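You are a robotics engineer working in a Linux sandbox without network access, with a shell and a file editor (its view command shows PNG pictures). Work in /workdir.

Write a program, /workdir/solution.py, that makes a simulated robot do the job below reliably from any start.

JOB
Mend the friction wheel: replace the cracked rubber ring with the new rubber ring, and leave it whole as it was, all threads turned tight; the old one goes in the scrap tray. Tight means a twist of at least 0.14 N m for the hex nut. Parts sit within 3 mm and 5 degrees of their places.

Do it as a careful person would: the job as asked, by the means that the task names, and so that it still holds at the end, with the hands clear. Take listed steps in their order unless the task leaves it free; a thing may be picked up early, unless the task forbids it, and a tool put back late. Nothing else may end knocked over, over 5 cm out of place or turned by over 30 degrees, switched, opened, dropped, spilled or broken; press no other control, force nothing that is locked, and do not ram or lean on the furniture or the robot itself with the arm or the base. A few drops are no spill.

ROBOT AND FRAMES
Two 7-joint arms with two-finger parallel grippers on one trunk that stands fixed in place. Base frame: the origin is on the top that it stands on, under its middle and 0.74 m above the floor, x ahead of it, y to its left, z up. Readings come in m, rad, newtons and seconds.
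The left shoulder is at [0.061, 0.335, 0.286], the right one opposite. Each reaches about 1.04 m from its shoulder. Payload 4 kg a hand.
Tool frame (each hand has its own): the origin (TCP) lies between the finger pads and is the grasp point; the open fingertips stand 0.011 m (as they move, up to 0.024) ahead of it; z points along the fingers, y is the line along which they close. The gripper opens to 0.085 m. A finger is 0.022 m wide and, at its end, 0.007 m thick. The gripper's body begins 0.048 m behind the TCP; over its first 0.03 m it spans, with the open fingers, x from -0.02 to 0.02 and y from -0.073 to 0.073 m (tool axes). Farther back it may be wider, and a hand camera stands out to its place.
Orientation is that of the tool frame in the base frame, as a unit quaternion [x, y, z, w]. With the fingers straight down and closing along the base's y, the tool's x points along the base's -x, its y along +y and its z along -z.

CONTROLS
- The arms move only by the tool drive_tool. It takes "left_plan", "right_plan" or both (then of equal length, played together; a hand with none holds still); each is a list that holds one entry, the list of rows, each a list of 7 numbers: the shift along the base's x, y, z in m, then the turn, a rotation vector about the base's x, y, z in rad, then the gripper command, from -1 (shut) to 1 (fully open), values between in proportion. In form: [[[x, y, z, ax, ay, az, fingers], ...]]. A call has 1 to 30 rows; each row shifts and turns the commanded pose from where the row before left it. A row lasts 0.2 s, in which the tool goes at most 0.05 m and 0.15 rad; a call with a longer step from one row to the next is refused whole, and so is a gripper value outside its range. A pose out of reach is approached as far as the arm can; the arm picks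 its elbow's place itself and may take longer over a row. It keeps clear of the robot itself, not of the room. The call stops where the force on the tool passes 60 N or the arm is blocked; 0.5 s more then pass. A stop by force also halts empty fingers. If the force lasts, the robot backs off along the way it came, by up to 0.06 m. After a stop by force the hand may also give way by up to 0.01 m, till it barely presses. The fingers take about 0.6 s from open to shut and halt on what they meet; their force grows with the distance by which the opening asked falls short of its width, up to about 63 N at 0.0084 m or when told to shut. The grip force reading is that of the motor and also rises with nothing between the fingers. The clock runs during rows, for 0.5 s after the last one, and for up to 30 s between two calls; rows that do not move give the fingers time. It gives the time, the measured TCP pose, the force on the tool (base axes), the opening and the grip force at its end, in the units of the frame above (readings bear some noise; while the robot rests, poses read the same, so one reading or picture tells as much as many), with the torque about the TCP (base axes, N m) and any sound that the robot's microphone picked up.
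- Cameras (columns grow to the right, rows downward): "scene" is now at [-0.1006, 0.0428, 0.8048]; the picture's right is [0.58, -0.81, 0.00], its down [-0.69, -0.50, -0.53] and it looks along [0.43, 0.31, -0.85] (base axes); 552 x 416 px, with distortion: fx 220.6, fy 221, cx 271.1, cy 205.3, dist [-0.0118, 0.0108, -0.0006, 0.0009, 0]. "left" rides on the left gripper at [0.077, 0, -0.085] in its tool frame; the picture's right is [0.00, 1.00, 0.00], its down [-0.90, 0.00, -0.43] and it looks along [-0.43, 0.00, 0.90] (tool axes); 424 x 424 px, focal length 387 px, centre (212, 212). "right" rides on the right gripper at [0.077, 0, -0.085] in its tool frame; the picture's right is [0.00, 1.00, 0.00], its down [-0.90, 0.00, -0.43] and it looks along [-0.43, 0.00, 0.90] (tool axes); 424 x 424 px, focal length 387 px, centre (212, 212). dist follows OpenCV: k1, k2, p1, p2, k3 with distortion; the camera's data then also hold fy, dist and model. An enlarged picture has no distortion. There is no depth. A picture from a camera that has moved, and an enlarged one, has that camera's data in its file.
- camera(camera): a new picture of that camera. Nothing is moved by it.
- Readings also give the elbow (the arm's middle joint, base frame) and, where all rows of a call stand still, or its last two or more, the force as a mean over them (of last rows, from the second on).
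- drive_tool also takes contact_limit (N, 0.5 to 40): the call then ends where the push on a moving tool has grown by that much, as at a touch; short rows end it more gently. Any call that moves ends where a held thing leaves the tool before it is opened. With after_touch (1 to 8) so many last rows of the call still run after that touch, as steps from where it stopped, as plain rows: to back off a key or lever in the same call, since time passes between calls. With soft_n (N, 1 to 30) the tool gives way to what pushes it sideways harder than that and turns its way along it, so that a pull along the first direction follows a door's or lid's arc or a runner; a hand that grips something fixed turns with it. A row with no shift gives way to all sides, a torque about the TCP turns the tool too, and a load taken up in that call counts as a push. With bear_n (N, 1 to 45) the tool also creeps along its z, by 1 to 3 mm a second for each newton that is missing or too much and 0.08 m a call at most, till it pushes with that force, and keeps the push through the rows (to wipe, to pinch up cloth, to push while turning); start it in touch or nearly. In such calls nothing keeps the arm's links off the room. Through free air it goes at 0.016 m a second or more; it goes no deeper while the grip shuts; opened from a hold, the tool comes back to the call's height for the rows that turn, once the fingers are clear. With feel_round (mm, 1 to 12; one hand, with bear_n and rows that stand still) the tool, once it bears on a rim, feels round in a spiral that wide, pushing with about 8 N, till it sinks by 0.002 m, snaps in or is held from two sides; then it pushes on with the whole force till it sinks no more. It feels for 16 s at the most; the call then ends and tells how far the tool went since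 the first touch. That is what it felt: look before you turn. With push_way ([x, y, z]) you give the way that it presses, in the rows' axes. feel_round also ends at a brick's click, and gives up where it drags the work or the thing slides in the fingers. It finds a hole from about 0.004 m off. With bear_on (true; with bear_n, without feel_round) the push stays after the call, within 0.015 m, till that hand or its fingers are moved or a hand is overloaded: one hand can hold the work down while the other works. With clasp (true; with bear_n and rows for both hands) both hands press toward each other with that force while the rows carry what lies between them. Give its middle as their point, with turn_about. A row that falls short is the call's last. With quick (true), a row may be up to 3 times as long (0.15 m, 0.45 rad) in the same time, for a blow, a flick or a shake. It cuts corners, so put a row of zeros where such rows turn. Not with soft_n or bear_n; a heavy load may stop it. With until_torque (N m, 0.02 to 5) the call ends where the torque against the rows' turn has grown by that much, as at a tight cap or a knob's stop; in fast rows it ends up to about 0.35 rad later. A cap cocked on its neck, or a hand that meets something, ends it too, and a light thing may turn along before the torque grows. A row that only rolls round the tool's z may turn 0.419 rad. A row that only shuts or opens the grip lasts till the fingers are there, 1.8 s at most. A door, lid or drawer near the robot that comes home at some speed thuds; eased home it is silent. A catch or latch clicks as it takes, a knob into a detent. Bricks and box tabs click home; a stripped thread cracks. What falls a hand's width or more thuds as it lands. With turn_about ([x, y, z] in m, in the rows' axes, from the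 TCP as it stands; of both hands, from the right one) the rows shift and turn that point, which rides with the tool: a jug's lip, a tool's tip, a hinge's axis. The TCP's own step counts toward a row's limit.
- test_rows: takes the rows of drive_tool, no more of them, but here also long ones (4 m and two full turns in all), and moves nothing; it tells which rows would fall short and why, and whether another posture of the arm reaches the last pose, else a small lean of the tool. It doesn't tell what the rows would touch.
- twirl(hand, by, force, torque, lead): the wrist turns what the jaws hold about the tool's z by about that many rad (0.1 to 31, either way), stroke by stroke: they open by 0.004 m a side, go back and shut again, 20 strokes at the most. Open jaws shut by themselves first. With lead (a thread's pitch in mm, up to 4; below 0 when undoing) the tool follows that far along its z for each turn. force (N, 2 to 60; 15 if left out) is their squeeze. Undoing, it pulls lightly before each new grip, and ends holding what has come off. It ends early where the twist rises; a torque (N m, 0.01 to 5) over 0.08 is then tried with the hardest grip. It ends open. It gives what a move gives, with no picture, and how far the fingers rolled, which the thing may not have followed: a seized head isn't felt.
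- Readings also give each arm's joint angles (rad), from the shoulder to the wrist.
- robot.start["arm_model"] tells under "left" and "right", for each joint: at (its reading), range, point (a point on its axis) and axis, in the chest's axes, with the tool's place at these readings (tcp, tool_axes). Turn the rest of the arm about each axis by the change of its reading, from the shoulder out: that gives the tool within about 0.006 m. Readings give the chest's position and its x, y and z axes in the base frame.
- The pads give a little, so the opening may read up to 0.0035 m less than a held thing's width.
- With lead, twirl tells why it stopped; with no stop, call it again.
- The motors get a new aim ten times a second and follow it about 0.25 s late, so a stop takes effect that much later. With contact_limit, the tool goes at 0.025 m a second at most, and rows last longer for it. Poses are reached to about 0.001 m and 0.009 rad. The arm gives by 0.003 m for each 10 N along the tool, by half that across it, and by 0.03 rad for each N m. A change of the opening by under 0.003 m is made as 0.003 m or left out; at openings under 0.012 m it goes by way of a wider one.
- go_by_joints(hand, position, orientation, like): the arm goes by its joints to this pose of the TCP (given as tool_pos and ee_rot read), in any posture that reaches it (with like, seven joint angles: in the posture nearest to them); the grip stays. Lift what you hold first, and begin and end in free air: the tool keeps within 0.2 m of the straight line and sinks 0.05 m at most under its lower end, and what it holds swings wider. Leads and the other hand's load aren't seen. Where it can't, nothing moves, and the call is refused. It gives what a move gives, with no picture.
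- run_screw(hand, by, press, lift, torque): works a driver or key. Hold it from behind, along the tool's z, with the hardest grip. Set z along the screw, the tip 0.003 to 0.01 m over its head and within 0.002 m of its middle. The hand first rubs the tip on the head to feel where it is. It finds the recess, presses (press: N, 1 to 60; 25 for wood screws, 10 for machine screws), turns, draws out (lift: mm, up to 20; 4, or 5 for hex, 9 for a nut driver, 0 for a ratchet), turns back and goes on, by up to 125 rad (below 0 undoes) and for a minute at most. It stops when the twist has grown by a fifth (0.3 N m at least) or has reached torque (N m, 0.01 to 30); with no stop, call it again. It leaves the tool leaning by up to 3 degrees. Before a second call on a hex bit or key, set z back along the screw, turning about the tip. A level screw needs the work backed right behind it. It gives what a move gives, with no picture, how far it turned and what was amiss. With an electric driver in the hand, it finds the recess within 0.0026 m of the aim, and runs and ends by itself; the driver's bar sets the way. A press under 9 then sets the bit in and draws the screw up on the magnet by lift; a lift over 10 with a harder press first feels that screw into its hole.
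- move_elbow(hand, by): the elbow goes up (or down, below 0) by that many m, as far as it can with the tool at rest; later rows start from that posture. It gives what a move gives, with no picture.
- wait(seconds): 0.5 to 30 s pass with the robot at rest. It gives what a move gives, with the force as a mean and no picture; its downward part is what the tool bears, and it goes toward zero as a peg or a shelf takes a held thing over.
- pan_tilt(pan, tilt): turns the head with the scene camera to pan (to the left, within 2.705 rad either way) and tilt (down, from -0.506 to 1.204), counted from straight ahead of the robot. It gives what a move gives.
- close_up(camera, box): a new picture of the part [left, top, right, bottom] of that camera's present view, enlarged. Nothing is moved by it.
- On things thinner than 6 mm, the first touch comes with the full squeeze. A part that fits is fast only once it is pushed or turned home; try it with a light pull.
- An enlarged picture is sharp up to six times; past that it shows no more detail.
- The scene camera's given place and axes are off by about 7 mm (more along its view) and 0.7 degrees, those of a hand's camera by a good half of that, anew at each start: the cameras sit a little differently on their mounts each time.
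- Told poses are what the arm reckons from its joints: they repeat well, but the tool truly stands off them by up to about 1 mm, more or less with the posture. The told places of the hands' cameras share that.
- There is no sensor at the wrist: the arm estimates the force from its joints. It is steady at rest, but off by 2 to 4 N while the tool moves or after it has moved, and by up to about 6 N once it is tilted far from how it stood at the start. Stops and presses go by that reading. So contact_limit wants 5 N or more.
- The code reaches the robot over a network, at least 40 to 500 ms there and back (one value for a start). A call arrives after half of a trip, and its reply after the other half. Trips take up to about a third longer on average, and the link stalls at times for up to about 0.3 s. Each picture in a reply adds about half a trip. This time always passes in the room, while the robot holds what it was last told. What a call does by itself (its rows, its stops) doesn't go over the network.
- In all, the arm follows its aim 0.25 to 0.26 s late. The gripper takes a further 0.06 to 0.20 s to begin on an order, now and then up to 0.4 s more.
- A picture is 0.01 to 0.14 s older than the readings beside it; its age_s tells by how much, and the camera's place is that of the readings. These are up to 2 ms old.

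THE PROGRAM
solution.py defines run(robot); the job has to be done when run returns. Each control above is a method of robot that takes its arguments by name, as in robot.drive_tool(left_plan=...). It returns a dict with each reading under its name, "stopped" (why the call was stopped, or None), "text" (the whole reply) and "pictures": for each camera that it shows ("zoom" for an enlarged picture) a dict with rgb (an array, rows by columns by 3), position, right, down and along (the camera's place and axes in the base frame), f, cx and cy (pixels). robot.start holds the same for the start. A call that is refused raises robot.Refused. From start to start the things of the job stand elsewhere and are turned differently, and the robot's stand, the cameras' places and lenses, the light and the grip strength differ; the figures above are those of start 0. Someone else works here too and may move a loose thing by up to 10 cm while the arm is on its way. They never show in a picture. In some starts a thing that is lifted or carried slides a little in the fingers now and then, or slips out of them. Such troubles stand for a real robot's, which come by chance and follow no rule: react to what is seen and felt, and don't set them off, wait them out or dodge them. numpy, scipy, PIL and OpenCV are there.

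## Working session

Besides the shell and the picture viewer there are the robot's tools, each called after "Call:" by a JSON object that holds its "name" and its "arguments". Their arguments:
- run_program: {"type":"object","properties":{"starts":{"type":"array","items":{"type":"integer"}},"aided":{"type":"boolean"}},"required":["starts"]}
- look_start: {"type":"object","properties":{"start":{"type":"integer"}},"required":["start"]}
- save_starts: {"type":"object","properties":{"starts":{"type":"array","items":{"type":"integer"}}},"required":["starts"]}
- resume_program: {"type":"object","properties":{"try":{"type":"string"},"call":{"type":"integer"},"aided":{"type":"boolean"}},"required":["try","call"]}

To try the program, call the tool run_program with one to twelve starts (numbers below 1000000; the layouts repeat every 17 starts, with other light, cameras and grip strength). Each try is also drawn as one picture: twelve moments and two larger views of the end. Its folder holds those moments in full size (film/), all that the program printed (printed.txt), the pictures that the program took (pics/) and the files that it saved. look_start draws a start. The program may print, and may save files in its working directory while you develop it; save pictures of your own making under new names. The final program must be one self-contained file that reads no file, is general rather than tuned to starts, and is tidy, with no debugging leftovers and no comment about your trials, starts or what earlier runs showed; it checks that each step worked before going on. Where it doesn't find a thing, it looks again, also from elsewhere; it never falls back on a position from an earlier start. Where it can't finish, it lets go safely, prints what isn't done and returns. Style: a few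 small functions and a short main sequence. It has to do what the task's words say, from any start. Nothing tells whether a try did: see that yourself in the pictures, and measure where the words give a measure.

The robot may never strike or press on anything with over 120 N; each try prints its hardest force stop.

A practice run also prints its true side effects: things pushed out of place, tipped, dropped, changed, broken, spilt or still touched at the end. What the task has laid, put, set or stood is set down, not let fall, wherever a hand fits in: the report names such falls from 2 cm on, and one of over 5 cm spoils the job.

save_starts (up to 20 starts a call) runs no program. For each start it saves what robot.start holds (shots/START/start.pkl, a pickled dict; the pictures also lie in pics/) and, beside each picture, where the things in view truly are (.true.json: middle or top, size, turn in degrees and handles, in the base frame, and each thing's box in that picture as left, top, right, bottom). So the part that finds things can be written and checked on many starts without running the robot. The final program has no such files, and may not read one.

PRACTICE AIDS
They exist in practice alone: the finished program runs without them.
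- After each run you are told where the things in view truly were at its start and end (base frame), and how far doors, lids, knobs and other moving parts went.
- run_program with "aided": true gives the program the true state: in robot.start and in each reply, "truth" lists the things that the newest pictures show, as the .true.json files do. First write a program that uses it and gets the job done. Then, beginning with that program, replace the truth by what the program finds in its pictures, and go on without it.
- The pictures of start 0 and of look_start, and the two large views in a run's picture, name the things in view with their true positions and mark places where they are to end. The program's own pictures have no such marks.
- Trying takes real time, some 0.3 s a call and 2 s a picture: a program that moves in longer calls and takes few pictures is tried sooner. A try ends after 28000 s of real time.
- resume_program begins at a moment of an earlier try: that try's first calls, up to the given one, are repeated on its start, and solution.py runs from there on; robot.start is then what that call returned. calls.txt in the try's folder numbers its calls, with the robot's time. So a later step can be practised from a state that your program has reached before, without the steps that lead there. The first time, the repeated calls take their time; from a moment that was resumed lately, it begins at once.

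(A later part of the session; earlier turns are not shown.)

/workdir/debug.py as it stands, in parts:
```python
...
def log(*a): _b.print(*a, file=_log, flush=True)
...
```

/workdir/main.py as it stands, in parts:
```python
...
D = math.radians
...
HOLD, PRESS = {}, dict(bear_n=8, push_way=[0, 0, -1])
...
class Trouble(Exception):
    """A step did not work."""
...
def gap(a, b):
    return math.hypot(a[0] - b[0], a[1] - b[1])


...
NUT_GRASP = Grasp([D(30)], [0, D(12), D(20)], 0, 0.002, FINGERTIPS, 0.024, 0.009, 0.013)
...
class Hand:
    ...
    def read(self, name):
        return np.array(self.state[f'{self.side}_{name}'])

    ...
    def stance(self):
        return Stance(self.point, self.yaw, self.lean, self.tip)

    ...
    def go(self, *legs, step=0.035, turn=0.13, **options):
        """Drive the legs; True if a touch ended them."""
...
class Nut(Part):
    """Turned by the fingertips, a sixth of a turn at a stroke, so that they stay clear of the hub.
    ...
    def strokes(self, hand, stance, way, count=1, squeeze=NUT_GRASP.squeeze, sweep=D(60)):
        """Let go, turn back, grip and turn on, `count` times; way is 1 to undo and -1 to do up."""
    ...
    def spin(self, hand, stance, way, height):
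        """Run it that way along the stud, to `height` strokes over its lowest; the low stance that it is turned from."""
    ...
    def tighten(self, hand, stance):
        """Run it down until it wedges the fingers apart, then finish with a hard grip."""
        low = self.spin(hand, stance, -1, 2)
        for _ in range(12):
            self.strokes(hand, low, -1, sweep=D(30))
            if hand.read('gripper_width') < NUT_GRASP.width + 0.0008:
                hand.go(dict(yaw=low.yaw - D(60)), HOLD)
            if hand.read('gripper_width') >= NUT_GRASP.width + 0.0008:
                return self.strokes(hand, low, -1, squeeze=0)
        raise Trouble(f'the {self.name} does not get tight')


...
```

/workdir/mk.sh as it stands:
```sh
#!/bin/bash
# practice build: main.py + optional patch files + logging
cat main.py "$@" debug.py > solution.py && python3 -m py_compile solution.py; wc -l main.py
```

Call:
{"name": "resume_program", "arguments": {"try": "runs/069_start360", "call": 457, "aided": true}}

```text
start 360: the program ran to its end; ended at 1297 s after 110 calls; force stops 0; side effects: fw plate is still touched; picture: runs/071_start360/film.png
truly, at the start (base frame, m): new rubber ring middle [0.195, -0.504, 0.007], turned -45.0 degrees; side plate middle [0.2, -0.32, 0.056], turned 90.0 degrees; cracked rubber ring middle [0.2, -0.32, 0.04], turned 90.0 degrees; scrap top [0.282, -0.014, 0.004], turned 118.0 degrees; scrap tray middle [0.282, -0.014, 0.015], turned 118.0 degrees
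truly, at the end (base frame, m): new rubber ring middle [0.201, -0.32, 0.04], turned 16.0 degrees; side plate middle [0.2, -0.32, 0.055], turned 90.0 degrees; hex nut middle [0.165, -0.32, 0.062], turned 59.0 degrees; hex nut middle [0.217, -0.35, 0.055], turned 57.0 degrees; hex nut middle [0.217, -0.29, 0.062], turned 60.0 degrees; cracked rubber ring middle [0.284, -0.015, 0.011], turned 38.0 degrees; scrap top [0.282, -0.014, 0.004], turned 118.0 degrees; socket wrench middle [0.101, -0.164, 0.057], turned 73.0 degrees; wrench stand middle [0.1, -0.164, 0.019], turned 73.0 degrees; leaflet middle [-0.111, -0.439, 0.133], turned 94.0 degrees; scrap tray middle [0.282, -0.014, 0.015], turned 118.0 degrees
open y-29.5 w0.0244 g0 Tz -0.05 [-0.05, -0.06, -0.05] [180.0] 
grip y-29.5 w0.0128 g57 Tz -0.09 [-0.08, -0.09, -0.09] [180.0] 
-90 y-89.4 w0.0128 g57 Tz 0.01 [-0.04, -0.05, -0.06] [120.0] 
open y-29.7 w0.0240 g0 Tz -0.19 [-0.19, -0.18, -0.18] [120.0] 
grip y-29.7 w0.0128 g57 Tz -0.24 [-0.26, -0.25, -0.23] [120.0] 
-45 y-44.0 w0.0128 g56 Tz 0.09 [0.03, -0.12, -0.06] [106.0] 
-51 y-50.1 w0.0132 g57 Tz 0.17 [-0.03, -0.07, -0.03] [101.0] 
-57 y-55.7 w0.0132 g57 Tz 0.35 [0.19, 0.11, 0.18] [96.0] 
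-60 y-58.7 w0.0132 g57 Tz 0.44 [0.23, 0.1, 0.04] [94.0] 
-63 y-62.3 w0.0132 g57 Tz 0.13 [-0.02, -0.02, -0.03] [90.0] 
-66 y-65.0 w0.0132 g56 Tz 0.15 [0.07, 0.03, 0.09] [87.0] 
-69 y-68.5 w0.0132 g56 Tz 0.18 [0.13, 0.12, 0.1] [83.0] 
-72 y-71.0 w0.0132 g57 Tz 0.34 [0.15, 0.04, 0.09] [81.0] 
-75 y-73.7 w0.0132 g57 Tz 0.42 [0.23, 0.23, 0.17] [79.0] 
-78 y-76.9 w0.0132 g56 Tz 0.38 [0.18, 0.15, 0.15] [76.0] 
-81 y-79.8 w0.0132 g56 Tz 0.42 [0.12, 0.12, 0.14] [74.0] 
-84 y-82.8 w0.0136 g57 Tz 0.26 [0.03, 0.02, 0.01] [71.0] 
-87 y-85.5 w0.0136 g57 Tz 0.45 [0.24, 0.24, 0.2] [70.0] 
-90 y-88.5 w0.0141 g58 Tz 0.47 [0.39, 0.34, 0.31] [69.0] 
-95 y-94.3 w0.0141 g56 Tz 0.18 [0.11, 0.16, 0.12] [64.0] 
-100 y-98.8 w0.0136 g57 Tz 0.45 [0.27, 0.24, 0.22] [58.0] 
open y-99.7 w0.0244 g0 Tz 0.00 [0.0, 0.0, 0.0] [57.0] 
clock: 1293.5
left_tool_pos: [0.2179, -0.3504, 0.0743]
left_ee_rot: [-0.645, 0.764, 0.0, -0.001]
left_force: [-0.3, -2.6, -1.6]
left_mean force: [-0.77, -2.05, -1.58]
left_ft_torque: [0.21, -0.08, 0.0]
left_gripper_width: 0.0244
left_grasp_force: 0.0
left_joint angles: [1.237, 1.22, -0.445, 0.565, 0.421, 1.405, 0.265]
left_elbow: [0.194, -0.0411, 0.4329]
right_tool_pos: [0.1656, -0.6793, 0.1941]
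right_ee_rot: [1.0, -0.001, -0.002, 0.0]
right_force: [-0.7, -1.9, -0.3]
right_mean force: [-0.66, -1.88, -0.32]
right_ft_torque: [0.32, -0.23, -0.08]
right_gripper_width: 0.0847
right_grasp_force: 0.1
right_joint angles: [-0.972, 0.276, 0.384, 1.95, -0.124, 0.939, 1.414]
right_elbow: [0.121, -0.4301, 0.6901]
left joints allow a turn about the tool's z of: [2.967, -3.491]
chest position: [-0.0001, -0.0001, 0.2858]
chest axes: [[1.0, 0.0, 0.0], [0.0, 1.0, 0.0], [0.0, 0.0, 1.0]]
head pan, tilt: [-0.517, 0.998]
```

```bash
cd /workdir; for d in runs/069_* runs/059_*; do echo -n "$(basename $d) "; grep -B3 '<< tighten' $d/log.txt | grep quick | sed -E 's/.* (w0\.[0-9]+) (g[0-9]+).*/\1 \2/' | tr '\n' ' '; echo; done
cat > tq2.py <<'E'


SWEEPS = [35, 40, 45]
def _tighten(self, hand, stance):
    def show(tag):
        t = [x['yaw'] for x in hand.robot.camera(camera=hand.side)['truth'] if 'nut' in x['name'] and gap(x['centre'], low.point) < 0.005]
        log('TQ', tag, 'w%.4f' % hand.read('gripper_width'), 'g%.0f' % hand.read('grasp_force'), 'Tz %.2f' % hand.read('ft_torque')[2], t)
    low = self.spin(hand, stance, -1, 2)
    for _ in range(12):
        self.strokes(hand, low, -1, sweep=D(30))
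        if hand.read('gripper_width') < NUT_GRASP.width + 0.0008:
            hand.go(dict(yaw=low.yaw - D(60)), HOLD)
        if hand.read('gripper_width') >= NUT_GRASP.width + 0.0008:
            show('light %.0f' % math.degrees(low.yaw - hand.yaw))
            s = SWEEPS.pop(0)
            self.strokes(hand, low, -1, squeeze=0, sweep=D(s))
            show('hard %d' % s)
            hand.go(dict(width=0.024), HOLD)
            return show('open')
    raise Trouble(f'the {self.name} does not get tight')
Nut.tighten = _tighten
E
./mk.sh tq2.py
```

```text
069_start359 w0.0143 g38 w0.0148 g67 w0.0143 g32 w0.0148 g67 w0.0140 g30 w0.0148 g67 
069_start360 w0.0143 g28 w0.0147 g57 w0.0143 g29 w0.0147 g57 w0.0141 g27 w0.0147 g57 
069_start361 w0.0140 g41 w0.0148 g74 w0.0140 g39 w0.0148 g74 w0.0144 g75 
069_start362 w0.0144 g36 w0.0149 g61 w0.0139 g34 w0.0149 g61 w0.0139 g32 w0.0149 g61 
069_start364 w0.0144 g31 w0.0148 g60 w0.0144 g34 w0.0148 g59 w0.0144 g26 w0.0148 g60 
069_start365 w0.0144 g29 w0.0148 g62 w0.0144 g28 w0.0148 g63 w0.0144 g26 w0.0148 g62 
069_start366 w0.0143 g32 w0.0148 g68 w0.0143 g30 w0.0148 g67 w0.0143 g29 w0.0148 g67 
069_start367 w0.0145 g30 w0.0149 g67 w0.0145 g29 w0.0149 g67 w0.0139 g29 w0.0149 g67 
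069_start368 w0.0144 g29 w0.0147 g57 w0.0144 g29 w0.0147 g57 w0.0144 g28 w0.0147 g57 
069_start369 w0.0140 g38 w0.0147 g65 w0.0147 g64 w0.0147 g65 
069_start370 w0.0148 g30 w0.0148 g64 w0.0143 g29 w0.0148 g64 w0.0140 g26 w0.0143 g64 
069_start371 w0.0144 g34 w0.0148 g74 w0.0140 g32 w0.0144 g74 w0.0140 g32 w0.0144 g74 
059_start347 w0.0140 g35 w0.0148 g57 w0.0140 g34 w0.0148 g57 w0.0148 g58 
059_start348 w0.0139 g40 w0.0149 g67 w0.0149 g66 w0.0149 g66 
059_start349 w0.0141 g37 w0.0147 g66 w0.0141 g36 w0.0147 g66 w0.0147 g66 
059_start350 w0.0144 g30 w0.0148 g62 w0.0144 g28 w0.0148 g62 w0.0140 g27 w0.0148 g62 
059_start351 w0.0144 g29 w0.0149 g58 w0.0144 g28 w0.0149 g58 w0.0140 g27 w0.0149 g58 
059_start352 w0.0141 g37 w0.0147 g62 w0.0147 g62 w0.0147 g62 
059_start353 w0.0140 g36 w0.0148 g64 w0.0140 g35 w0.0148 g63 w0.0140 g34 w0.0148 g64 
059_start354 w0.0143 g32 w0.0147 g57 w0.0141 g31 w0.0147 g57 w0.0141 g30 w0.0147 g56 
059_start355 w0.0143 g40 w0.0147 g73 w0.0143 g36 w0.0147 g73 w0.0140 g31 w0.0143 g73 
059_start356 w0.0143 g42 w0.0148 g74 w0.0148 g75 w0.0143 g75 
059_start357 w0.0141 g40 w0.0148 g68 w0.0148 g68 w0.0148 g67 
059_start358 w0.0140 g38 w0.0147 g67 w0.0140 g37 w0.0147 g68 w0.0140 g34 w0.0147 g68 
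1271 main.py
```

Call:
{"name": "run_program", "arguments": {"starts": [360,365,367,368], "aided": true}}

```text
start 360: the program ran to its end; ended at 1550 s after 583 calls; force stops 0; side effects: none; picture: runs/072_start360/film.png
truly, at the start (base frame, m): new rubber ring middle [0.195, -0.504, 0.007], turned -45.0 degrees; side plate middle [0.2, -0.32, 0.056], turned 90.0 degrees; cracked rubber ring middle [0.2, -0.32, 0.04], turned 90.0 degrees; scrap top [0.282, -0.014, 0.004], turned 118.0 degrees; scrap tray middle [0.282, -0.014, 0.015], turned 118.0 degrees
truly, at the end (base frame, m): new rubber ring middle [0.2, -0.32, 0.04], turned -86.0 degrees; side plate middle [0.2, -0.32, 0.055], turned 90.0 degrees; hex nut middle [0.165, -0.32, 0.055], turned 83.0 degrees; hex nut middle [0.217, -0.35, 0.055], turned 89.0 degrees; hex nut middle [0.217, -0.29, 0.055], turned 85.0 degrees; cracked rubber ring middle [0.284, -0.017, 0.011], turned 38.0 degrees; scrap top [0.282, -0.014, 0.004], turned 118.0 degrees; leaflet middle [-0.111, -0.439, 0.133], turned 94.0 degrees; scrap tray middle [0.282, -0.014, 0.015], turned 118.0 degrees
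The wheel is mended.

start 365: the program ran to its end; ended at 1624 s after 581 calls; force stops 0; side effects: none; picture: runs/072_start365/film.png
truly, at the start (base frame, m): new rubber ring middle [0.321, -0.415, 0.007], turned 73.0 degrees; side plate middle [0.2, -0.32, 0.056], turned 90.0 degrees; hex nut middle [0.165, -0.32, 0.055], turned 90.0 degrees; cracked rubber ring middle [0.2, -0.32, 0.04], turned 90.0 degrees; scrap top [0.278, -0.138, 0.004], turned 83.0 degrees; scrap tray middle [0.278, -0.138, 0.015], turned 83.0 degrees
truly, at the end (base frame, m): new rubber ring middle [0.201, -0.32, 0.04], turned 37.0 degrees; side plate middle [0.2, -0.32, 0.055], turned 90.0 degrees; hex nut middle [0.165, -0.32, 0.055], turned 81.0 degrees; hex nut middle [0.217, -0.35, 0.055], turned 90.0 degrees; hex nut middle [0.217, -0.29, 0.055], turned 85.0 degrees; cracked rubber ring middle [0.28, -0.138, 0.011], turned 24.0 degrees; scrap top [0.278, -0.138, 0.004], turned 83.0 degrees
The wheel is mended.

start 367: the program ran to its end; ended at 1539 s after 610 calls; force stops 0; side effects: none; picture: runs/072_start367/film.png
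truly, at the start (base frame, m): new rubber ring middle [0.208, 0.237, 0.007], turned 96.0 degrees; side plate middle [0.15, 0.07, 0.056], turned -90.0 degrees; cracked rubber ring middle [0.15, 0.07, 0.04], turned -90.0 degrees; scrap top [0.07, -0.179, 0.004], turned -88.0 degrees; leaflet middle [0.449, 0.081, 0.133], turned -88.0 degrees; socket wrench middle [0.255, -0.139, 0.057], turned -63.0 degrees; wrench stand middle [0.255, -0.139, 0.019], turned -63.0 degrees
truly, at the end (base frame, m): new rubber ring middle [0.149, 0.07, 0.04], turned 61.0 degrees; side plate middle [0.149, 0.07, 0.055], turned -89.0 degrees; hex nut middle [0.185, 0.07, 0.055], turned -91.0 degrees; hex nut middle [0.132, 0.1, 0.055], turned -96.0 degrees; hex nut middle [0.133, 0.04, 0.055], turned -100.0 degrees; cracked rubber ring middle [0.07, -0.176, 0.011], turned -27.0 degrees; scrap top [0.07, -0.18, 0.004], turned -88.0 degrees; socket wrench middle [0.256, -0.14, 0.057], turned -64.0 degrees; wrench stand middle [0.255, -0.139, 0.019], turned -63.0 degrees; scrap tray middle [0.07, -0.18, 0.015], turned -88.0 degrees; leaflet middle [0.449, 0.081, 0.133], turned -88.0 degrees
The wheel is mended.

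start 368: the program ran to its end; ended at 1458 s after 581 calls; force stops 0; side effects: none; picture: runs/072_start368/film.png
truly, at the start (base frame, m): new rubber ring middle [0.213, -0.559, 0.007], turned 103.0 degrees; side plate middle [0.2, -0.32, 0.056], turned 90.0 degrees; cracked rubber ring middle [0.2, -0.32, 0.04], turned 90.0 degrees; scrap top [0.306, -0.093, 0.004], turned 88.0 degrees; scrap tray middle [0.306, -0.093, 0.015], turned 88.0 degrees; socket wrench middle [0.068, -0.124, 0.057], turned 87.0 degrees
truly, at the end (base frame, m): new rubber ring middle [0.2, -0.32, 0.04], turned 161.0 degrees; side plate middle [0.2, -0.32, 0.055], turned 90.0 degrees; hex nut middle [0.165, -0.32, 0.055], turned 81.0 degrees; hex nut middle [0.217, -0.35, 0.055], turned 90.0 degrees; hex nut middle [0.217, -0.29, 0.055], turned 85.0 degrees; cracked rubber ring middle [0.306, -0.093, 0.011], turned -172.0 degrees; scrap top [0.306, -0.093, 0.004], turned 88.0 degrees; leaflet middle [-0.123, -0.415, 0.133], turned 89.0 degrees
The wheel is mended.
```

```bash
cd /workdir; for d in runs/072_*; do echo $d; grep '^TQ' $d/log.txt | paste - - - | sed 's/TQ //g'; done
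```

```text
runs/072_start360
light 30 w0.0147 g29 Tz 0.01 [108.0]	hard 35 w0.0136 g56 Tz 0.42 [89.0]	open w0.0240 g0 Tz 0.11 [89.0]
light 30 w0.0143 g30 Tz -0.13 [105.0]	hard 40 w0.0136 g57 Tz 0.40 [85.0]	open w0.0244 g0 Tz -0.15 [85.0]
light 30 w0.0143 g27 Tz 0.19 [103.0]	hard 45 w0.0141 g57 Tz 0.29 [83.0]	open w0.0244 g0 Tz -0.02 [83.0]
runs/072_start365
light 30 w0.0144 g30 Tz 0.21 [107.0]	hard 35 w0.0137 g62 Tz 0.24 [89.0]	open w0.0239 g0 Tz -0.11 [89.0]
light 30 w0.0144 g28 Tz 0.13 [105.0]	hard 40 w0.0133 g63 Tz 0.53 [84.0]	open w0.0239 g0 Tz 0.01 [84.0]
light 30 w0.0141 g26 Tz 0.20 [102.0]	hard 45 w0.0137 g63 Tz 0.78 [81.0]	open w0.0239 g0 Tz 0.10 [81.0]
runs/072_start367
light 30 w0.0149 g32 Tz 0.23 [-72.0]	hard 35 w0.0132 g67 Tz 0.43 [-91.0]	open w0.0241 g0 Tz 0.03 [-91.0]
light 30 w0.0145 g30 Tz 0.17 [-76.0]	hard 40 w0.0135 g66 Tz 0.36 [-96.0]	open w0.0241 g0 Tz 0.06 [-96.0]
light 30 w0.0145 g29 Tz 0.13 [-78.0]	hard 45 w0.0135 g66 Tz 0.53 [-100.0]	open w0.0244 g0 Tz 0.12 [-100.0]
runs/072_start368
light 30 w0.0147 g31 Tz 0.11 [108.0]	hard 35 w0.0134 g57 Tz 0.47 [89.0]	open w0.0240 g0 Tz 0.06 [89.0]
light 30 w0.0144 g28 Tz 0.33 [103.0]	hard 40 w0.0134 g56 Tz 0.33 [85.0]	open w0.0243 g0 Tz 0.08 [85.0]
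light 30 w0.0141 g24 Tz -0.05 [101.0]	hard 45 w0.0134 g57 Tz 0.33 [81.0]	open w0.0240 g0 Tz 0.09 [81.0]
```

```bash
cd /workdir; python3 - <<'E'
s = open('main.py').read()
def rep(a, b):
    global s
    assert s.count(a) == 1, a
    s = s.replace(a, b)
rep('''        """Run it down until it wedges the fingers apart, then finish with a hard grip."""
        low = self.spin(hand, stance, -1, 2)
        for _ in range(12):
            self.strokes(hand, low, -1, sweep=D(30))
            if hand.read('gripper_width') < NUT_GRASP.width + 0.0008:
                hand.go(dict(yaw=low.yaw - D(60)), HOLD)
            if hand.read('gripper_width') >= NUT_GRASP.width + 0.0008:
                return self.strokes(hand, low, -1, squeeze=0)
''', '''        """Run it down until its twist wedges the fingers apart, then go over that stroke again with the hardest grip."""
        low, wedged = self.spin(hand, stance, -1, 2), NUT_GRASP.width + 0.0008
        for _ in range(12):
            self.strokes(hand, low, -1, sweep=D(37))
            if hand.read('gripper_width') < wedged:
                hand.go(dict(yaw=low.yaw - D(60)), HOLD)
            if hand.read('gripper_width') >= wedged:
                return self.strokes(hand, low, -1, squeeze=0, sweep=low.yaw - hand.yaw)
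''')
open('main.py', 'w').write(s)
E
cat > tq3.py <<'E'


_tg0 = Nut.tighten
def _tighten(self, hand, stance):
    _tg0(self, hand, stance)
    log('TQ', 'sweep %.0f' % math.degrees(stance.yaw - hand.yaw), 'w%.4f' % hand.read('gripper_width'), 'g%.0f' % hand.read('grasp_force'), 'Tz %.2f' % hand.read('ft_torque')[2])
Nut.tighten = _tighten
E
./mk.sh tq3.py
```

```text
1271 main.py
```

Call:
{"name": "run_program", "arguments": {"starts": [372,373,374,375,376,377,378,379,381,382,383,384]}}

```text
start 372: the program ran to its end; ended at 1436 s after 569 calls; force stops 0; side effects: none; picture: runs/073_start372/film.png
truly, at the start (base frame, m): new rubber ring middle [0.316, -0.381, 0.007], turned -159.0 degrees; side plate middle [0.2, -0.27, 0.056], turned 90.0 degrees; cracked rubber ring middle [0.2, -0.27, 0.04], turned 90.0 degrees; scrap top [0.17, 0.054, 0.004], turned 93.0 degrees
truly, at the end (base frame, m): new rubber ring middle [0.2, -0.27, 0.04], turned 129.0 degrees; side plate middle [0.2, -0.27, 0.055], turned 90.0 degrees; hex nut middle [0.165, -0.27, 0.055], turned 88.0 degrees; cracked rubber ring middle [0.169, 0.053, 0.011], turned 34.0 degrees; scrap top [0.17, 0.054, 0.004], turned 93.0 degrees; scrap tray middle [0.17, 0.054, 0.015], turned 93.0 degrees
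The wheel is mended.

start 373: the program ran to its end; ended at 1390 s after 573 calls; force stops 0; side effects: none; picture: runs/073_start373/film.png
truly, at the start (base frame, m): new rubber ring middle [0.217, -0.371, 0.007], turned -150.0 degrees; side plate middle [0.2, -0.22, 0.056], turned 90.0 degrees; cracked rubber ring middle [0.2, -0.22, 0.04], turned 90.0 degrees; scrap top [0.31, 0.041, 0.004], turned 84.0 degrees; scrap tray middle [0.31, 0.041, 0.015], turned 84.0 degrees; socket wrench middle [0.133, 0.011, 0.057], turned 101.0 degrees
truly, at the end (base frame, m): new rubber ring middle [0.201, -0.22, 0.04], turned -172.0 degrees; side plate middle [0.2, -0.22, 0.055], turned 89.0 degrees; hex nut middle [0.165, -0.22, 0.055], turned 87.0 degrees; cracked rubber ring middle [0.31, 0.041, 0.011], turned -153.0 degrees; scrap top [0.31, 0.041, 0.004], turned 84.0 degrees; scrap tray middle [0.31, 0.041, 0.015], turned 84.0 degrees; socket wrench middle [0.133, 0.011, 0.057], turned 101.0 degrees; wrench stand middle [0.133, 0.011, 0.019], turned 101.0 degrees
The wheel is mended.

start 374: the program ran to its end; ended at 1592 s after 574 calls; force stops 0; side effects: none; picture: runs/073_start374/film.png
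truly, at the start (base frame, m): new rubber ring middle [0.259, 0.083, 0.007], turned 17.0 degrees; side plate middle [0.2, 0.28, 0.056], turned 90.0 degrees; cracked rubber ring middle [0.2, 0.28, 0.04], turned 90.0 degrees; scrap tray middle [0.24, 0.617, 0.015], turned 74.0 degrees; wrench stand middle [0.073, 0.467, 0.019], turned 85.0 degrees
truly, at the end (base frame, m): new rubber ring middle [0.201, 0.28, 0.04], turned 35.0 degrees; side plate middle [0.201, 0.28, 0.055], turned 90.0 degrees; hex nut middle [0.218, 0.25, 0.055], turned 87.0 degrees; cracked rubber ring middle [0.24, 0.62, 0.011], turned -139.0 degrees; scrap top [0.24, 0.617, 0.004], turned 74.0 degrees; scrap tray middle [0.24, 0.617, 0.015], turned 74.0 degrees; wrench stand middle [0.073, 0.467, 0.019], turned 85.0 degrees
The wheel is mended.

start 375: the program ran to its end; ended at 1611 s after 644 calls; force stops 0; side effects: none; picture: runs/073_start375/film.png
truly, at the start (base frame, m): new rubber ring middle [0.243, -0.515, 0.007], turned 154.0 degrees; side plate middle [0.2, -0.27, 0.056], turned 90.0 degrees; cracked rubber ring middle [0.2, -0.27, 0.04], turned 90.0 degrees; scrap top [0.255, -0.07, 0.004], turned 65.0 degrees; scrap tray middle [0.255, -0.07, 0.015], turned 65.0 degrees; socket wrench middle [0.064, -0.099, 0.057], turned 91.0 degrees
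truly, at the end (base frame, m): new rubber ring middle [0.2, -0.27, 0.04], turned 16.0 degrees; side plate middle [0.201, -0.27, 0.055], turned 90.0 degrees; hex nut middle [0.165, -0.27, 0.055], turned 86.0 degrees; cracked rubber ring middle [0.255, -0.068, 0.011], turned 95.0 degrees; scrap top [0.255, -0.07, 0.004], turned 65.0 degrees; leaflet middle [-0.1, -0.422, 0.133], turned 92.0 degrees
The wheel is mended.

start 376: the program ran to its end; ended at 1566 s after 586 calls; force stops 0; side effects: none; picture: runs/073_start376/film.png
truly, at the start (base frame, m): new rubber ring middle [0.248, -0.514, 0.007], turned 108.0 degrees; side plate middle [0.2, -0.32, 0.056], turned 90.0 degrees; hex nut middle [0.165, -0.32, 0.055], turned 90.0 degrees; hex nut middle [0.217, -0.35, 0.055], turned 90.0 degrees; cracked rubber ring middle [0.2, -0.32, 0.04], turned 90.0 degrees; scrap top [0.278, -0.074, 0.004], turned 113.0 degrees; scrap tray middle [0.278, -0.074, 0.015], turned 113.0 degrees
truly, at the end (base frame, m): new rubber ring middle [0.2, -0.32, 0.04], turned -158.0 degrees; side plate middle [0.2, -0.319, 0.055], turned 91.0 degrees; hex nut middle [0.165, -0.32, 0.055], turned 84.0 degrees; hex nut middle [0.218, -0.35, 0.055], turned 87.0 degrees; cracked rubber ring middle [0.277, -0.07, 0.011], turned 52.0 degrees; scrap top [0.278, -0.074, 0.004], turned 113.0 degrees
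The wheel is mended.

start 377: the program ran to its end; ended at 1654 s after 611 calls; force stops 0; side effects: none; picture: runs/073_start377/film.png
truly, at the start (base frame, m): new rubber ring middle [0.195, -0.504, 0.007], turned -45.0 degrees; side plate middle [0.2, -0.32, 0.056], turned 90.0 degrees; cracked rubber ring middle [0.2, -0.32, 0.04], turned 90.0 degrees; scrap top [0.282, -0.014, 0.004], turned 118.0 degrees; scrap tray middle [0.282, -0.014, 0.015], turned 118.0 degrees; socket wrench middle [0.1, -0.164, 0.057], turned 73.0 degrees; wrench stand middle [0.1, -0.164, 0.019], turned 73.0 degrees
truly, at the end (base frame, m): new rubber ring middle [0.2, -0.319, 0.04], turned -85.0 degrees; side plate middle [0.2, -0.32, 0.055], turned 90.0 degrees; hex nut middle [0.165, -0.32, 0.055], turned 87.0 degrees; hex nut middle [0.218, -0.29, 0.055], turned 87.0 degrees; cracked rubber ring middle [0.285, -0.012, 0.011], turned 41.0 degrees; scrap top [0.282, -0.014, 0.004], turned 118.0 degrees; leaflet middle [-0.111, -0.439, 0.133], turned 94.0 degrees; scrap tray middle [0.282, -0.014, 0.015], turned 118.0 degrees
The wheel is mended.

start 378: the program ran to its end; ended at 1658 s after 667 calls; force stops 0; side effects: none; picture: runs/073_start378/film.png
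truly, at the start (base frame, m): new rubber ring middle [0.19, -0.375, 0.007], turned -178.0 degrees; side plate middle [0.2, -0.22, 0.056], turned 90.0 degrees; hex nut middle [0.165, -0.22, 0.055], turned 90.0 degrees; hex nut middle [0.217, -0.25, 0.055], turned 90.0 degrees; cracked rubber ring middle [0.2, -0.22, 0.04], turned 90.0 degrees; scrap top [0.302, -0.017, 0.004], turned 93.0 degrees; scrap tray middle [0.302, -0.017, 0.015], turned 93.0 degrees
truly, at the end (base frame, m): new rubber ring middle [0.2, -0.22, 0.04], turned 161.0 degrees; side plate middle [0.2, -0.22, 0.055], turned 90.0 degrees; hex nut middle [0.165, -0.22, 0.055], turned 87.0 degrees; hex nut middle [0.217, -0.25, 0.055], turned 88.0 degrees; cracked rubber ring middle [0.3, -0.017, 0.011], turned 160.0 degrees; scrap top [0.302, -0.017, 0.004], turned 93.0 degrees; scrap tray middle [0.302, -0.017, 0.015], turned 93.0 degrees
Trying again: the left arm stopped: stopped in row 13 (left hand): the held thing left the tool; the commanded pose is now the measured one
Trying again: the left arm stopped: stopped in row 3 (left hand): the held thing left the tool; the commanded pose is now the measured one
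Trying again: the left arm stopped: stopped in row 4 (left hand): the held thing left the tool; the commanded pose is now the measured one
The wheel is mended.

start 379: the program ran to its end; ended at 1679 s after 648 calls; force stops 0; side effects: none; picture: runs/073_start379/film.png
truly, at the start (base frame, m): new rubber ring middle [0.291, -0.594, 0.007], turned 103.0 degrees; side plate middle [0.2, -0.32, 0.056], turned 90.0 degrees; cracked rubber ring middle [0.2, -0.32, 0.04], turned 90.0 degrees; scrap top [0.255, -0.004, 0.004], turned 101.0 degrees; scrap tray middle [0.255, -0.004, 0.015], turned 101.0 degrees
truly, at the end (base frame, m): new rubber ring middle [0.201, -0.319, 0.04], turned 117.0 degrees; side plate middle [0.199, -0.32, 0.055], turned 90.0 degrees; hex nut middle [0.165, -0.32, 0.055], turned 88.0 degrees; cracked rubber ring middle [0.259, -0.003, 0.011], turned 156.0 degrees; scrap top [0.255, -0.004, 0.004], turned 101.0 degrees; leaflet middle [-0.133, -0.432, 0.133], turned 90.0 degrees; scrap tray middle [0.255, -0.004, 0.015], turned 101.0 degrees
Trying again: the left arm stopped: stopped in row 17 (left hand): the held thing left the tool; the commanded pose is now the measured one
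Trying again: the right arm stopped: stopped in row 16 (right hand): the held thing left the tool; the commanded pose is now the measured one
The wheel is mended.

start 381: the program ran to its end; ended at 1702 s after 615 calls; force stops 0; side effects: none; picture: runs/073_start381/film.png
truly, at the start (base frame, m): new rubber ring middle [0.277, -0.495, 0.007], turned -22.0 degrees; side plate middle [0.2, -0.27, 0.056], turned 90.0 degrees; hex nut middle [0.165, -0.27, 0.055], turned 90.0 degrees; cracked rubber ring middle [0.2, -0.27, 0.04], turned 90.0 degrees; scrap top [0.194, 0.059, 0.004], turned 72.0 degrees
truly, at the end (base frame, m): new rubber ring middle [0.201, -0.27, 0.04], turned 106.0 degrees; side plate middle [0.2, -0.27, 0.055], turned 90.0 degrees; hex nut middle [0.165, -0.27, 0.055], turned 87.0 degrees; cracked rubber ring middle [0.194, 0.057, 0.011], turned 82.0 degrees; scrap top [0.194, 0.059, 0.004], turned 72.0 degrees; scrap tray middle [0.194, 0.059, 0.015], turned 72.0 degrees
The wheel is mended.

start 382: the program ran to its end; ended at 1574 s after 600 calls; force stops 0; side effects: none; picture: runs/073_start382/film.png
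truly, at the start (base frame, m): new rubber ring middle [0.321, -0.415, 0.007], turned 73.0 degrees; side plate middle [0.2, -0.32, 0.056], turned 90.0 degrees; cracked rubber ring middle [0.2, -0.32, 0.04], turned 90.0 degrees; scrap top [0.278, -0.138, 0.004], turned 83.0 degrees; scrap tray middle [0.278, -0.138, 0.015], turned 83.0 degrees
truly, at the end (base frame, m): new rubber ring middle [0.2, -0.32, 0.04], turned 43.0 degrees; side plate middle [0.199, -0.32, 0.055], turned 90.0 degrees; hex nut middle [0.165, -0.32, 0.055], turned 86.0 degrees; cracked rubber ring middle [0.28, -0.139, 0.011], turned 23.0 degrees; scrap top [0.278, -0.138, 0.004], turned 83.0 degrees
The wheel is mended.

start 383: the program ran to its end; ended at 1475 s after 581 calls; force stops 0; side effects: none; picture: runs/073_start383/film.png
truly, at the start (base frame, m): new rubber ring middle [0.297, -0.513, 0.007], turned 99.0 degrees; side plate middle [0.2, -0.32, 0.056], turned 90.0 degrees; cracked rubber ring middle [0.2, -0.32, 0.04], turned 90.0 degrees; scrap top [0.22, -0.026, 0.004], turned 79.0 degrees; scrap tray middle [0.22, -0.026, 0.015], turned 79.0 degrees
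truly, at the end (base frame, m): new rubber ring middle [0.201, -0.32, 0.04], turned -113.0 degrees; side plate middle [0.2, -0.32, 0.055], turned 90.0 degrees; hex nut middle [0.165, -0.32, 0.055], turned 87.0 degrees; cracked rubber ring middle [0.219, -0.025, 0.011], turned 108.0 degrees; scrap top [0.22, -0.026, 0.004], turned 79.0 degrees; scrap tray middle [0.22, -0.026, 0.015], turned 79.0 degrees
The wheel is mended.

start 384: the program ran to its end; ended at 1403 s after 567 calls; force stops 0; side effects: none; picture: runs/073_start384/film.png
truly, at the start (base frame, m): new rubber ring middle [0.208, 0.237, 0.007], turned 96.0 degrees; side plate middle [0.15, 0.07, 0.056], turned -90.0 degrees; cracked rubber ring middle [0.15, 0.07, 0.04], turned -90.0 degrees; scrap top [0.07, -0.179, 0.004], turned -88.0 degrees; leaflet middle [0.449, 0.082, 0.133], turned -88.0 degrees; auger grease tin middle [0.579, 0.53, 0.463], turned -89.0 degrees; socket wrench middle [0.255, -0.139, 0.057], turned -63.0 degrees; gearbox oil bottle middle [0.579, 0.4, 0.528], turned -107.0 degrees; wrench stand middle [0.255, -0.139, 0.019], turned -63.0 degrees; scrap tray middle [0.07, -0.179, 0.015], turned -88.0 degrees
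truly, at the end (base frame, m): new rubber ring middle [0.149, 0.07, 0.04], turned 56.0 degrees; side plate middle [0.15, 0.069, 0.055], turned -90.0 degrees; hex nut middle [0.185, 0.07, 0.055], turned -92.0 degrees; hex nut middle [0.132, 0.1, 0.055], turned 146.0 degrees; hex nut middle [0.132, 0.04, 0.055], turned -93.0 degrees; cracked rubber ring middle [0.067, -0.173, 0.011], turned -26.0 degrees; scrap top [0.07, -0.179, 0.004], turned -88.0 degrees; socket wrench middle [0.256, -0.138, 0.057], turned -63.0 degrees; wrench stand middle [0.255, -0.139, 0.019], turned -63.0 degrees; auger grease tin middle [0.579, 0.53, 0.463], turned -89.0 degrees; scrap tray middle [0.07, -0.179, 0.015], turned -88.0 degrees; chute slick can middle [0.579, -0.45, 0.514], turned -106.0 degrees; gearbox oil bottle middle [0.579, 0.4, 0.528], turned -107.0 degrees; leaflet middle [0.449, 0.082, 0.133], turned -88.0 degrees
The wheel is mended.
```

```bash
cd /workdir; for d in runs/073_*; do echo -n "$(basename $d) "; grep '^TQ' $d/log.txt | sed 's/TQ //g' | tr '\n' '|'; echo; done; n=$(grep -n '>> tighten second' runs/073_start384/log.txt | head -1 | cut -d: -f1); sed -n "$n,+75p" runs/073_start384/log.txt | cut -c1-150 | grep -v 'w0.024. g0' 
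```

```text
073_start372 sweep 37 w0.0136 g70 Tz 0.48|sweep 37 w0.0133 g71 Tz 0.38|sweep 37 w0.0133 g71 Tz 0.42|
073_start373 sweep 37 w0.0136 g62 Tz 0.44|sweep 37 w0.0133 g62 Tz 0.31|sweep 37 w0.0133 g63 Tz 0.45|
073_start374 sweep 37 w0.0135 g58 Tz 0.51|sweep 37 w0.0133 g58 Tz 0.42|sweep 37 w0.0133 g58 Tz 0.31|
073_start375 sweep 37 w0.0136 g70 Tz 0.55|sweep 37 w0.0131 g70 Tz 0.55|sweep 37 w0.0131 g70 Tz 0.48|
073_start376 sweep 37 w0.0131 g56 Tz 0.78|sweep 37 w0.0131 g55 Tz 0.41|sweep 37 w0.0137 g56 Tz 0.71|
073_start377 sweep 37 w0.0136 g60 Tz 0.55|sweep 37 w0.0133 g60 Tz 0.59|sweep 37 w0.0133 g60 Tz 0.42|
073_start378 sweep 37 w0.0136 g58 Tz 0.44|sweep 37 w0.0132 g57 Tz 0.28|sweep 37 w0.0136 g58 Tz 0.37|
073_start379 sweep 37 w0.0136 g55 Tz 0.67|sweep 37 w0.0132 g55 Tz 0.55|sweep 37 w0.0136 g55 Tz 0.40|
073_start381 sweep 37 w0.0135 g54 Tz 0.41|sweep 37 w0.0132 g54 Tz 0.31|sweep 37 w0.0135 g54 Tz 0.26|
073_start382 sweep 37 w0.0132 g69 Tz 0.42|sweep 37 w0.0132 g69 Tz 0.25|sweep 37 w0.0132 g68 Tz 0.34|
073_start383 sweep 37 w0.0135 g58 Tz 0.34|sweep 37 w0.0132 g57 Tz 0.31|sweep 37 w0.0132 g57 Tz 0.15|
073_start384 sweep 37 w0.0137 g60 Tz 0.27|sweep 37 w0.0132 g60 Tz -0.01|sweep 37 w0.0132 g60 Tz 0.13|
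>> tighten second nut right [0.1323 0.1002 0.0575] y151 l0 t=1095
>> spin second nut right [0.1323 0.1002 0.0575] y151 l0 -1 2 t=1095
   #462 drive r t=1097 tip [0.1318 0.1012 0.0763] y150 l-0 w0.0000 g45 F [2 1 1] q [ 1.2  0.6 -0.3  1. ]  
   #463 drive r t=1099 tip [0.1323 0.0993 0.0645] y150 l0 w0.0000 g50 F [1 1 2] q [ 1.2  0.6 -0.3  1. ] contact_limit=7 stopped in row 6 (right hand):
   #464 drive r t=1099 tip [0.1322 0.0997 0.0675] y150 l0 w0.0000 g45 F [1 2 1] q [ 1.2  0.6 -0.3  1. ]  
   #465 drive r t=1101 tip [0.1325 0.1002 0.0646] y151 l0 w0.0000 g49 F [2 2 1] q [ 1.2  0.6 -0.3  1. ] contact_limit=7 stopped in row 5 (right hand):
   #466 drive r t=1102 tip [0.1325 0.0999 0.0665] y151 l0 w0.0000 g46 F [0 1 0] q [ 1.2  0.6 -0.3  1. ]  
   #467 drive r t=1104 tip [0.1326 0.1002 0.0738] y150 l-0 w0.0239 g0 F [1 3 1] q [ 1.2  0.6 -0.3  1. ]  
   #468 drive r t=1106 tip [0.1324 0.0998 0.0494] y150 l-0 w0.0239 g0 F [0 1 0] q [ 1.2  0.6 -0.3  1. ] contact_limit=7 
<< feel_top second nut right [0.1323 0.1002 0.05  ] y151 l0 -> 0.0146
   #469 drive r t=1107 tip [0.1325 0.0999 0.0498] y150 l-0 w0.0239 g0 F [0 1 0] q [ 1.2  0.6 -0.3  1. ]  
   #470 drive r t=1114 tip [0.1324 0.1004 0.0501] y91 l-0 w0.0128 g23 F [3 1 1] q [1.7 0.6 0.4 0.6] quick=True 
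   #471 drive r t=1116 tip [0.1317 0.1007 0.0502] y91 l-0 w0.0239 g0 F [0 2 0] q [1.7 0.6 0.4 0.6]  
   #472 drive r t=1124 tip [0.1327 0.1    0.0494] y90 l0 w0.0128 g23 F [0 1 0] q [1.7 0.6 0.4 0.5] quick=True 
   #473 drive r t=1125 tip [0.1327 0.1    0.0494] y90 l0 w0.0239 g0 F [0 1 0] q [1.7 0.6 0.4 0.5]  
   #474 drive r t=1133 tip [0.1327 0.0999 0.0495] y90 l0 w0.0128 g23 F [0 1 0] q [1.6 0.6 0.3 0.5] quick=True 
   #475 drive r t=1134 tip [0.1326 0.0999 0.0494] y90 l0 w0.0239 g0 F [0 1 0] q [1.6 0.6 0.3 0.5]  
   #476 drive r t=1142 tip [0.1326 0.1009 0.0502] y90 l-0 w0.0128 g29 F [0 1 1] q [1.6 0.6 0.4 0.5] quick=True 
   #477 drive r t=1143 tip [0.1326 0.1008 0.0502] y90 l-0 w0.0239 g0 F [0 1 0] q [1.6 0.6 0.3 0.5]  
   #478 drive r t=1151 tip [0.1325 0.1007 0.0491] y90 l-0 w0.0128 g30 F [3 4 0] q [1.6 0.6 0.3 0.5] quick=True 
   #479 drive r t=1152 tip [0.1313 0.0999 0.0491] y90 l0 w0.0239 g0 F [1 0 1] q [1.6 0.6 0.3 0.4]  
   #480 drive r t=1160 tip [0.1327 0.1001 0.0497] y90 l-0 w0.0128 g29 F [0 2 2] q [1.6 0.6 0.3 0.5] quick=True 
   #482 drive r t=1170 tip [0.1327 0.1    0.0498] y90 l0 w0.0128 g29 F [ 1 -1  0] q [1.6 0.6 0.3 0.5] quick=True 
   #484 drive r t=1179 tip [0.1325 0.1008 0.0504] y91 l-0 w0.0128 g29 F [0 2 3] q [1.6 0.6 0.3 0.5] quick=True 
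   #486 drive r t=1188 tip [0.1323 0.0998 0.0498] y91 l0 w0.0128 g29 F [2 0 2] q [1.6 0.6 0.3 0.5] quick=True 
   #488 drive r t=1198 tip [0.1325 0.1004 0.0495] y90 l0 w0.0128 g29 F [0 1 1] q [1.6 0.6 0.3 0.5] quick=True 
   #490 drive r t=1207 tip [0.1325 0.1002 0.0495] y91 l-0 w0.0128 g29 F [2 0 0] q [1.6 0.6 0.3 0.4] quick=True 
   #491 drive r t=1211 tip [0.1325 0.1006 0.0739] y151 l0 w0.0000 g44 F [-1  2  0] q [ 1.4  0.6 -0.   1.2]  
   #492 drive r t=1213 tip [0.1323 0.099  0.0575] y150 l0 w0.0000 g50 F [0 2 2] q [ 1.4  0.6 -0.   1.2] contact_limit=7 stopped in row 8 (right hand):
   #493 drive r t=1214 tip [0.1321 0.099  0.0612] y150 l0 w0.0000 g44 F [0 1 0] q [ 1.4  0.6 -0.   1.2]  
   #494 drive r t=1215 tip [0.1323 0.0997 0.0575] y150 l0 w0.0000 g50 F [0 0 2] q [ 1.4  0.6 -0.   1.2] contact_limit=7 stopped in row 5 (right hand):
   #495 drive r t=1216 tip [0.1325 0.1006 0.0601] y150 l0 w0.0000 g44 F [0 2 0] q [ 1.4  0.6 -0.   1.2]  
   #496 drive r t=1218 tip [0.1323 0.1009 0.0744] y151 l0 w0.0239 g0 F [ 1  2 -1] q [ 1.4  0.6 -0.1  1.2]  
   #497 drive r t=1220 tip [0.1322 0.1    0.0492] y151 l0 w0.0239 g0 F [0 2 1] q [ 1.4  0.6 -0.1  1.2] contact_limit=7 
<< feel_top second nut right [0.1323 0.1002 0.05  ] y151 l0 -> 0.0075
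<< spin second nut right [0.1323 0.1002 0.0575] y151 l0 -1 2 -> [0.1323 0.1002 0.05  ] y151 l0
   #498 drive r t=1221 tip [0.132  0.1001 0.0494] y151 l-0 w0.0239 g0 F [0 2 0] q [ 1.4  0.6 -0.1  1.2]  
   #499 drive r t=1223 tip [0.1324 0.1003 0.05  ] y114 l0 w0.0128 g30 F [0 2 0] q [1.7 0.6 0.4 0.9] quick=True 
   #500 drive r t=1225 tip [0.1324 0.1004 0.0499] y90 l-0 w0.0128 g30 F [1 1 0] q [1.8 0.6 0.5 0.6]  
   #502 drive r t=1229 tip [0.1327 0.0997 0.05  ] y114 l0 w0.0128 g29 F [ 0 -1  1] q [1.5 0.6 0.2 0.7] quick=True 
   #503 drive r t=1230 tip [0.1325 0.0998 0.0499] y90 l0 w0.0128 g30 F [0 0 1] q [1.6 0.6 0.3 0.4]  
   #505 drive r t=1234 tip [0.1322 0.1009 0.0495] y114 l-0 w0.0141 g34 F [0 2 0] q [1.4 0.6 0.  0.6] quick=True 
   #506 drive r t=1235 tip [0.1321 0.1008 0.0495] y114 l-0 w0.0239 g0 F [0 2 0] q [1.4 0.6 0.  0.6]  
   #507 drive r t=1238 tip [0.1326 0.0998 0.0497] y114 l0 w0.0132 g60 F [2 1 1] q [1.4 0.6 0.  0.6] quick=True 
TQ sweep 37 w0.0132 g60 Tz -0.01
<< tighten second nut right [0.1323 0.1002 0.0575] y151 l0 -> None
   #508 drive r t=1240 tip [0.133  0.1004 0.1023] y113 l0 w0.0239 g0 F [1 1 0] q [1.4 0.5 0.  0.6]  
<< choose_grip  right third nut  ([0.1325 0.0396 0.0575] [4.198  7.3396] -1.0472 (0 0)) -> (0.5236 0.0000 [0.1325 0.0396 0.0575] y91 l0)
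   #511 drive r t=1242 tip [0.1322 0.0398 0.0995] y91 l-0 w0.0239 g0 F [0 2 0] q [1.5 0.4 0.2 0.3]  
>> tighten third nut right [0.1325 0.0396 0.0575] y91 l0 t=1242
>> spin third nut right [0.1325 0.0396 0.0575] y91 l0 -1 2 t=1242
   #512 drive r t=1244 tip [0.1321 0.0392 0.0757] y90 l-0 w0.0000 g46 F [1 2 0] q [1.5 0.5 0.1 0.3]  
   #513 drive r t=1246 tip [0.1328 0.0395 0.0647] y91 l-0 w0.0000 g49 F [1 1 1] q [1.5 0.5 0.1 0.3] contact_limit=7 stopped in row 6 (right hand): the
   #514 drive r t=1247 tip [0.1327 0.0396 0.0675] y91 l-0 w0.0000 g46 F [1 0 0] q [1.5 0.5 0.1 0.3]  
   #515 drive r t=1248 tip [0.1325 0.0397 0.0644] y90 l0 w0.0000 g50 F [0 1 2] q [1.5 0.5 0.1 0.3] contact_limit=7 stopped in row 5 (right hand): the 
   #516 drive r t=1249 tip [0.1326 0.0393 0.068 ] y90 l0 w0.0000 g46 F [0 1 0] q [1.5 0.5 0.1 0.3]  
   #517 drive r t=1251 tip [0.1323 0.039  0.0741] y90 l-0 w0.0239 g0 F [1 1 1] q [1.5 0.5 0.1 0.3]  
   #518 drive r t=1253 tip [0.1331 0.0398 0.0499] y91 l-0 w0.0239 g0 F [0 2 1] q [1.5 0.5 0.1 0.3] contact_limit=7 
<< feel_top third nut right [0.1325 0.0396 0.05  ] y91 l0 -> 0.0144
   #519 drive r t=1254 tip [0.1331 0.0401 0.0501] y91 l-0 w0.0239 g0 F [0 2 1] q [1.5 0.5 0.1 0.3]  
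   #520 drive r t=1262 tip [0.1335 0.04   0.0503] y30 l0 w0.0128 g23 F [3 0 4] q [ 2.   0.6  0.9 -0.1] quick=True 
   #521 drive r t=1263 tip [0.1322 0.0391 0.0492] y30 l0 w0.0239 g0 F [1 1 0] q [ 2.   0.6  0.8 -0.1]  
   #522 drive r t=1271 tip [0.1333 0.04   0.0509] y30 l-0 w0.0128 g22 F [ 3 -1  1] q [ 2.   0.6  0.9 -0.1] quick=True 
   #523 drive r t=1272 tip [0.1322 0.0402 0.0507] y30 l-0 w0.0239 g0 F [1 0 1] q [ 2.   0.6  0.9 -0.1]  
   #524 drive r t=1280 tip [0.1326 0.0395 0.0499] y30 l0 w0.0128 g23 F [0 1 3] q [ 2.   0.6  0.8 -0.1] quick=True 
   #525 drive r t=1281 tip [0.1326 0.0396 0.0485] y30 l0 w0.0239 g0 F [0 1 1] q [ 2.   0.6  0.8 -0.1]  
   #526 drive r t=1289 tip [0.1325 0.0394 0.0511] y30 l-0 w0.0128 g29 F [-1  0  2] q [ 2.   0.6  0.9 -0.1] quick=True 
   #528 drive r t=1298 tip [0.1333 0.0401 0.0508] y30 l-0 w0.0128 g29 F [2 1 3] q [ 2.   0.6  0.9 -0.1] quick=True 
```

```bash
cd /workdir; n=$(grep -n '>> take  right second nut\|>> take  left second nut' runs/073_start384/log.txt | tail -1 | cut -d: -f1); sed -n "$n,+32p" runs/073_start384/log.txt | cut -c1-170; grep -h 'truly, at the end' -r runs/*/printed.txt | head -2
```

```text
>> take  right second nut 0.5236 0.0000 [0.2801 0.0808 0.    ] y150 l0 t=884
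   #378 drive r t=890 tip [0.2812 0.0814 0.0907] y150 l-0 w0.0239 g0 F [0 1 2] q [ 0.4  1.  -1.3  0.7]  
   #379 camera right
<< sight  second nut  -> True [ 0.2797  0.0805  0.     -0.0007  0.    ]
   #380 drive r t=896 tip [0.2798 0.0805 0.0009] y150 l0 w0.0244 g0 F [1 0 2] q [ 0.4  1.1 -1.2  0.6] contact_limit=7 
   #381 drive r t=898 tip [0.2798 0.0806 0.0008] y150 l-0 w0.0132 g29 F [1 2 1] q [ 0.4  1.1 -1.2  0.6]  
   #382 drive r t=900 tip [0.2798 0.0803 0.0306] y150 l0 w0.0132 g29 F [1 1 0] q [ 0.4  1.1 -1.2  0.6] contact_limit=20 
<< take  right second nut 0.5236 0.0000 [0.2801 0.0808 0.    ] y150 l0 -> True
   #384 drive r t=902 tip [0.132  0.1002 0.0917] y150 l-0 w0.0132 g29 F [0 1 1] q [ 0.7  1.  -1.3  0.3]  
   #385 drive r t=905 tip [0.1329 0.1002 0.0583] y150 l0 w0.0132 g30 F [0 1 1] q [ 0.7  1.  -1.2  0.3] contact_limit=7 stopped in row 11 (right hand): the force on the to
<< put  right  -> 0.0008
>> attach second nut right 0.0008 t=905
   #386 drive r t=908 tip [0.1326 0.1011 0.0568] y90 l0 w0.0128 g29 F [0 2 3] q [ 0.8  0.8 -1.  -0.6] bear_n=5 
   #387 drive r t=909 tip [0.1326 0.1011 0.0568] y90 l-0 w0.0128 g29 F [0 2 0] q [ 0.8  0.8 -1.  -0.6] contact_limit=7 stopped in row 4 (right hand): the force on the too
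   #388 drive r t=911 tip [0.1326 0.1011 0.0568] y90 l-0 w0.0128 g29 F [0 1 0] q [ 0.8  0.8 -1.  -0.6] contact_limit=7 stopped in row 4 (right hand): the force on the too
   #389 drive r t=912 tip [0.1326 0.1011 0.0568] y90 l-0 w0.0128 g29 F [0 1 0] q [ 0.8  0.8 -1.  -0.6]  
<< attach second nut right 0.0008 -> True
   #390 drive r t=914 tip [0.1323 0.1004 0.1095] y90 l-0 w0.0244 g0 F [0 1 1] q [ 0.8  0.8 -1.  -0.5]  
<< release  right -> None
<< bring  second nut    -> None
>> bring  third nut    t=914
<< choose_grip  right third nut  -> (0.5236 0.0000 [0.2976 0.0406 0.    ] y61 l0)
>> take  right third nut 0.5236 0.0000 [0.2976 0.0406 0.    ] y61 l0 t=914
   #393 drive r t=917 tip [0.2974 0.0406 0.0909] y61 l0 w0.0244 g0 F [0 2 1] q [ 0.4  0.8 -0.9 -0.6]  
   #394 camera right
<< sight  third nut  -> True [0.2978 0.0407 0.     0.5419 0.    ]
   #395 drive r t=922 tip [0.2984 0.0411 0.0009] y61 l0 w0.0244 g0 F [1 1 0] q [ 0.5  0.9 -0.8 -0.7] contact_limit=7 
   #396 drive r t=924 tip [0.2986 0.0409 0.001 ] y61 l0 w0.0128 g28 F [1 1 1] q [ 0.5  0.9 -0.8 -0.7]  
   #397 drive r t=926 tip [0.298  0.0411 0.0317] y61 l0 w0.0128 g29 F [ 1  1 -1] q [ 0.5  0.8 -0.8 -0.7] contact_limit=20 
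<< take  right third nut 0.5236 0.0000 [0.2976 0.0406 0.    ] y61 l0 -> True
   #399 drive r t=929 tip [0.1324 0.0393 0.0914] y90 l-0 w0.0128 g29 F [0 1 0] q [ 0.7  0.7 -1.1 -0.6]  
   #400 drive r t=932 tip [0.1324 0.04   0.0576] y90 l-0 w0.0128 g29 F [1 2 1] q [ 0.7  0.7 -1.  -0.6] contact_limit=7 stopped in row 11 (right hand): the force on the to
<< put  right  -> 0.0001
```

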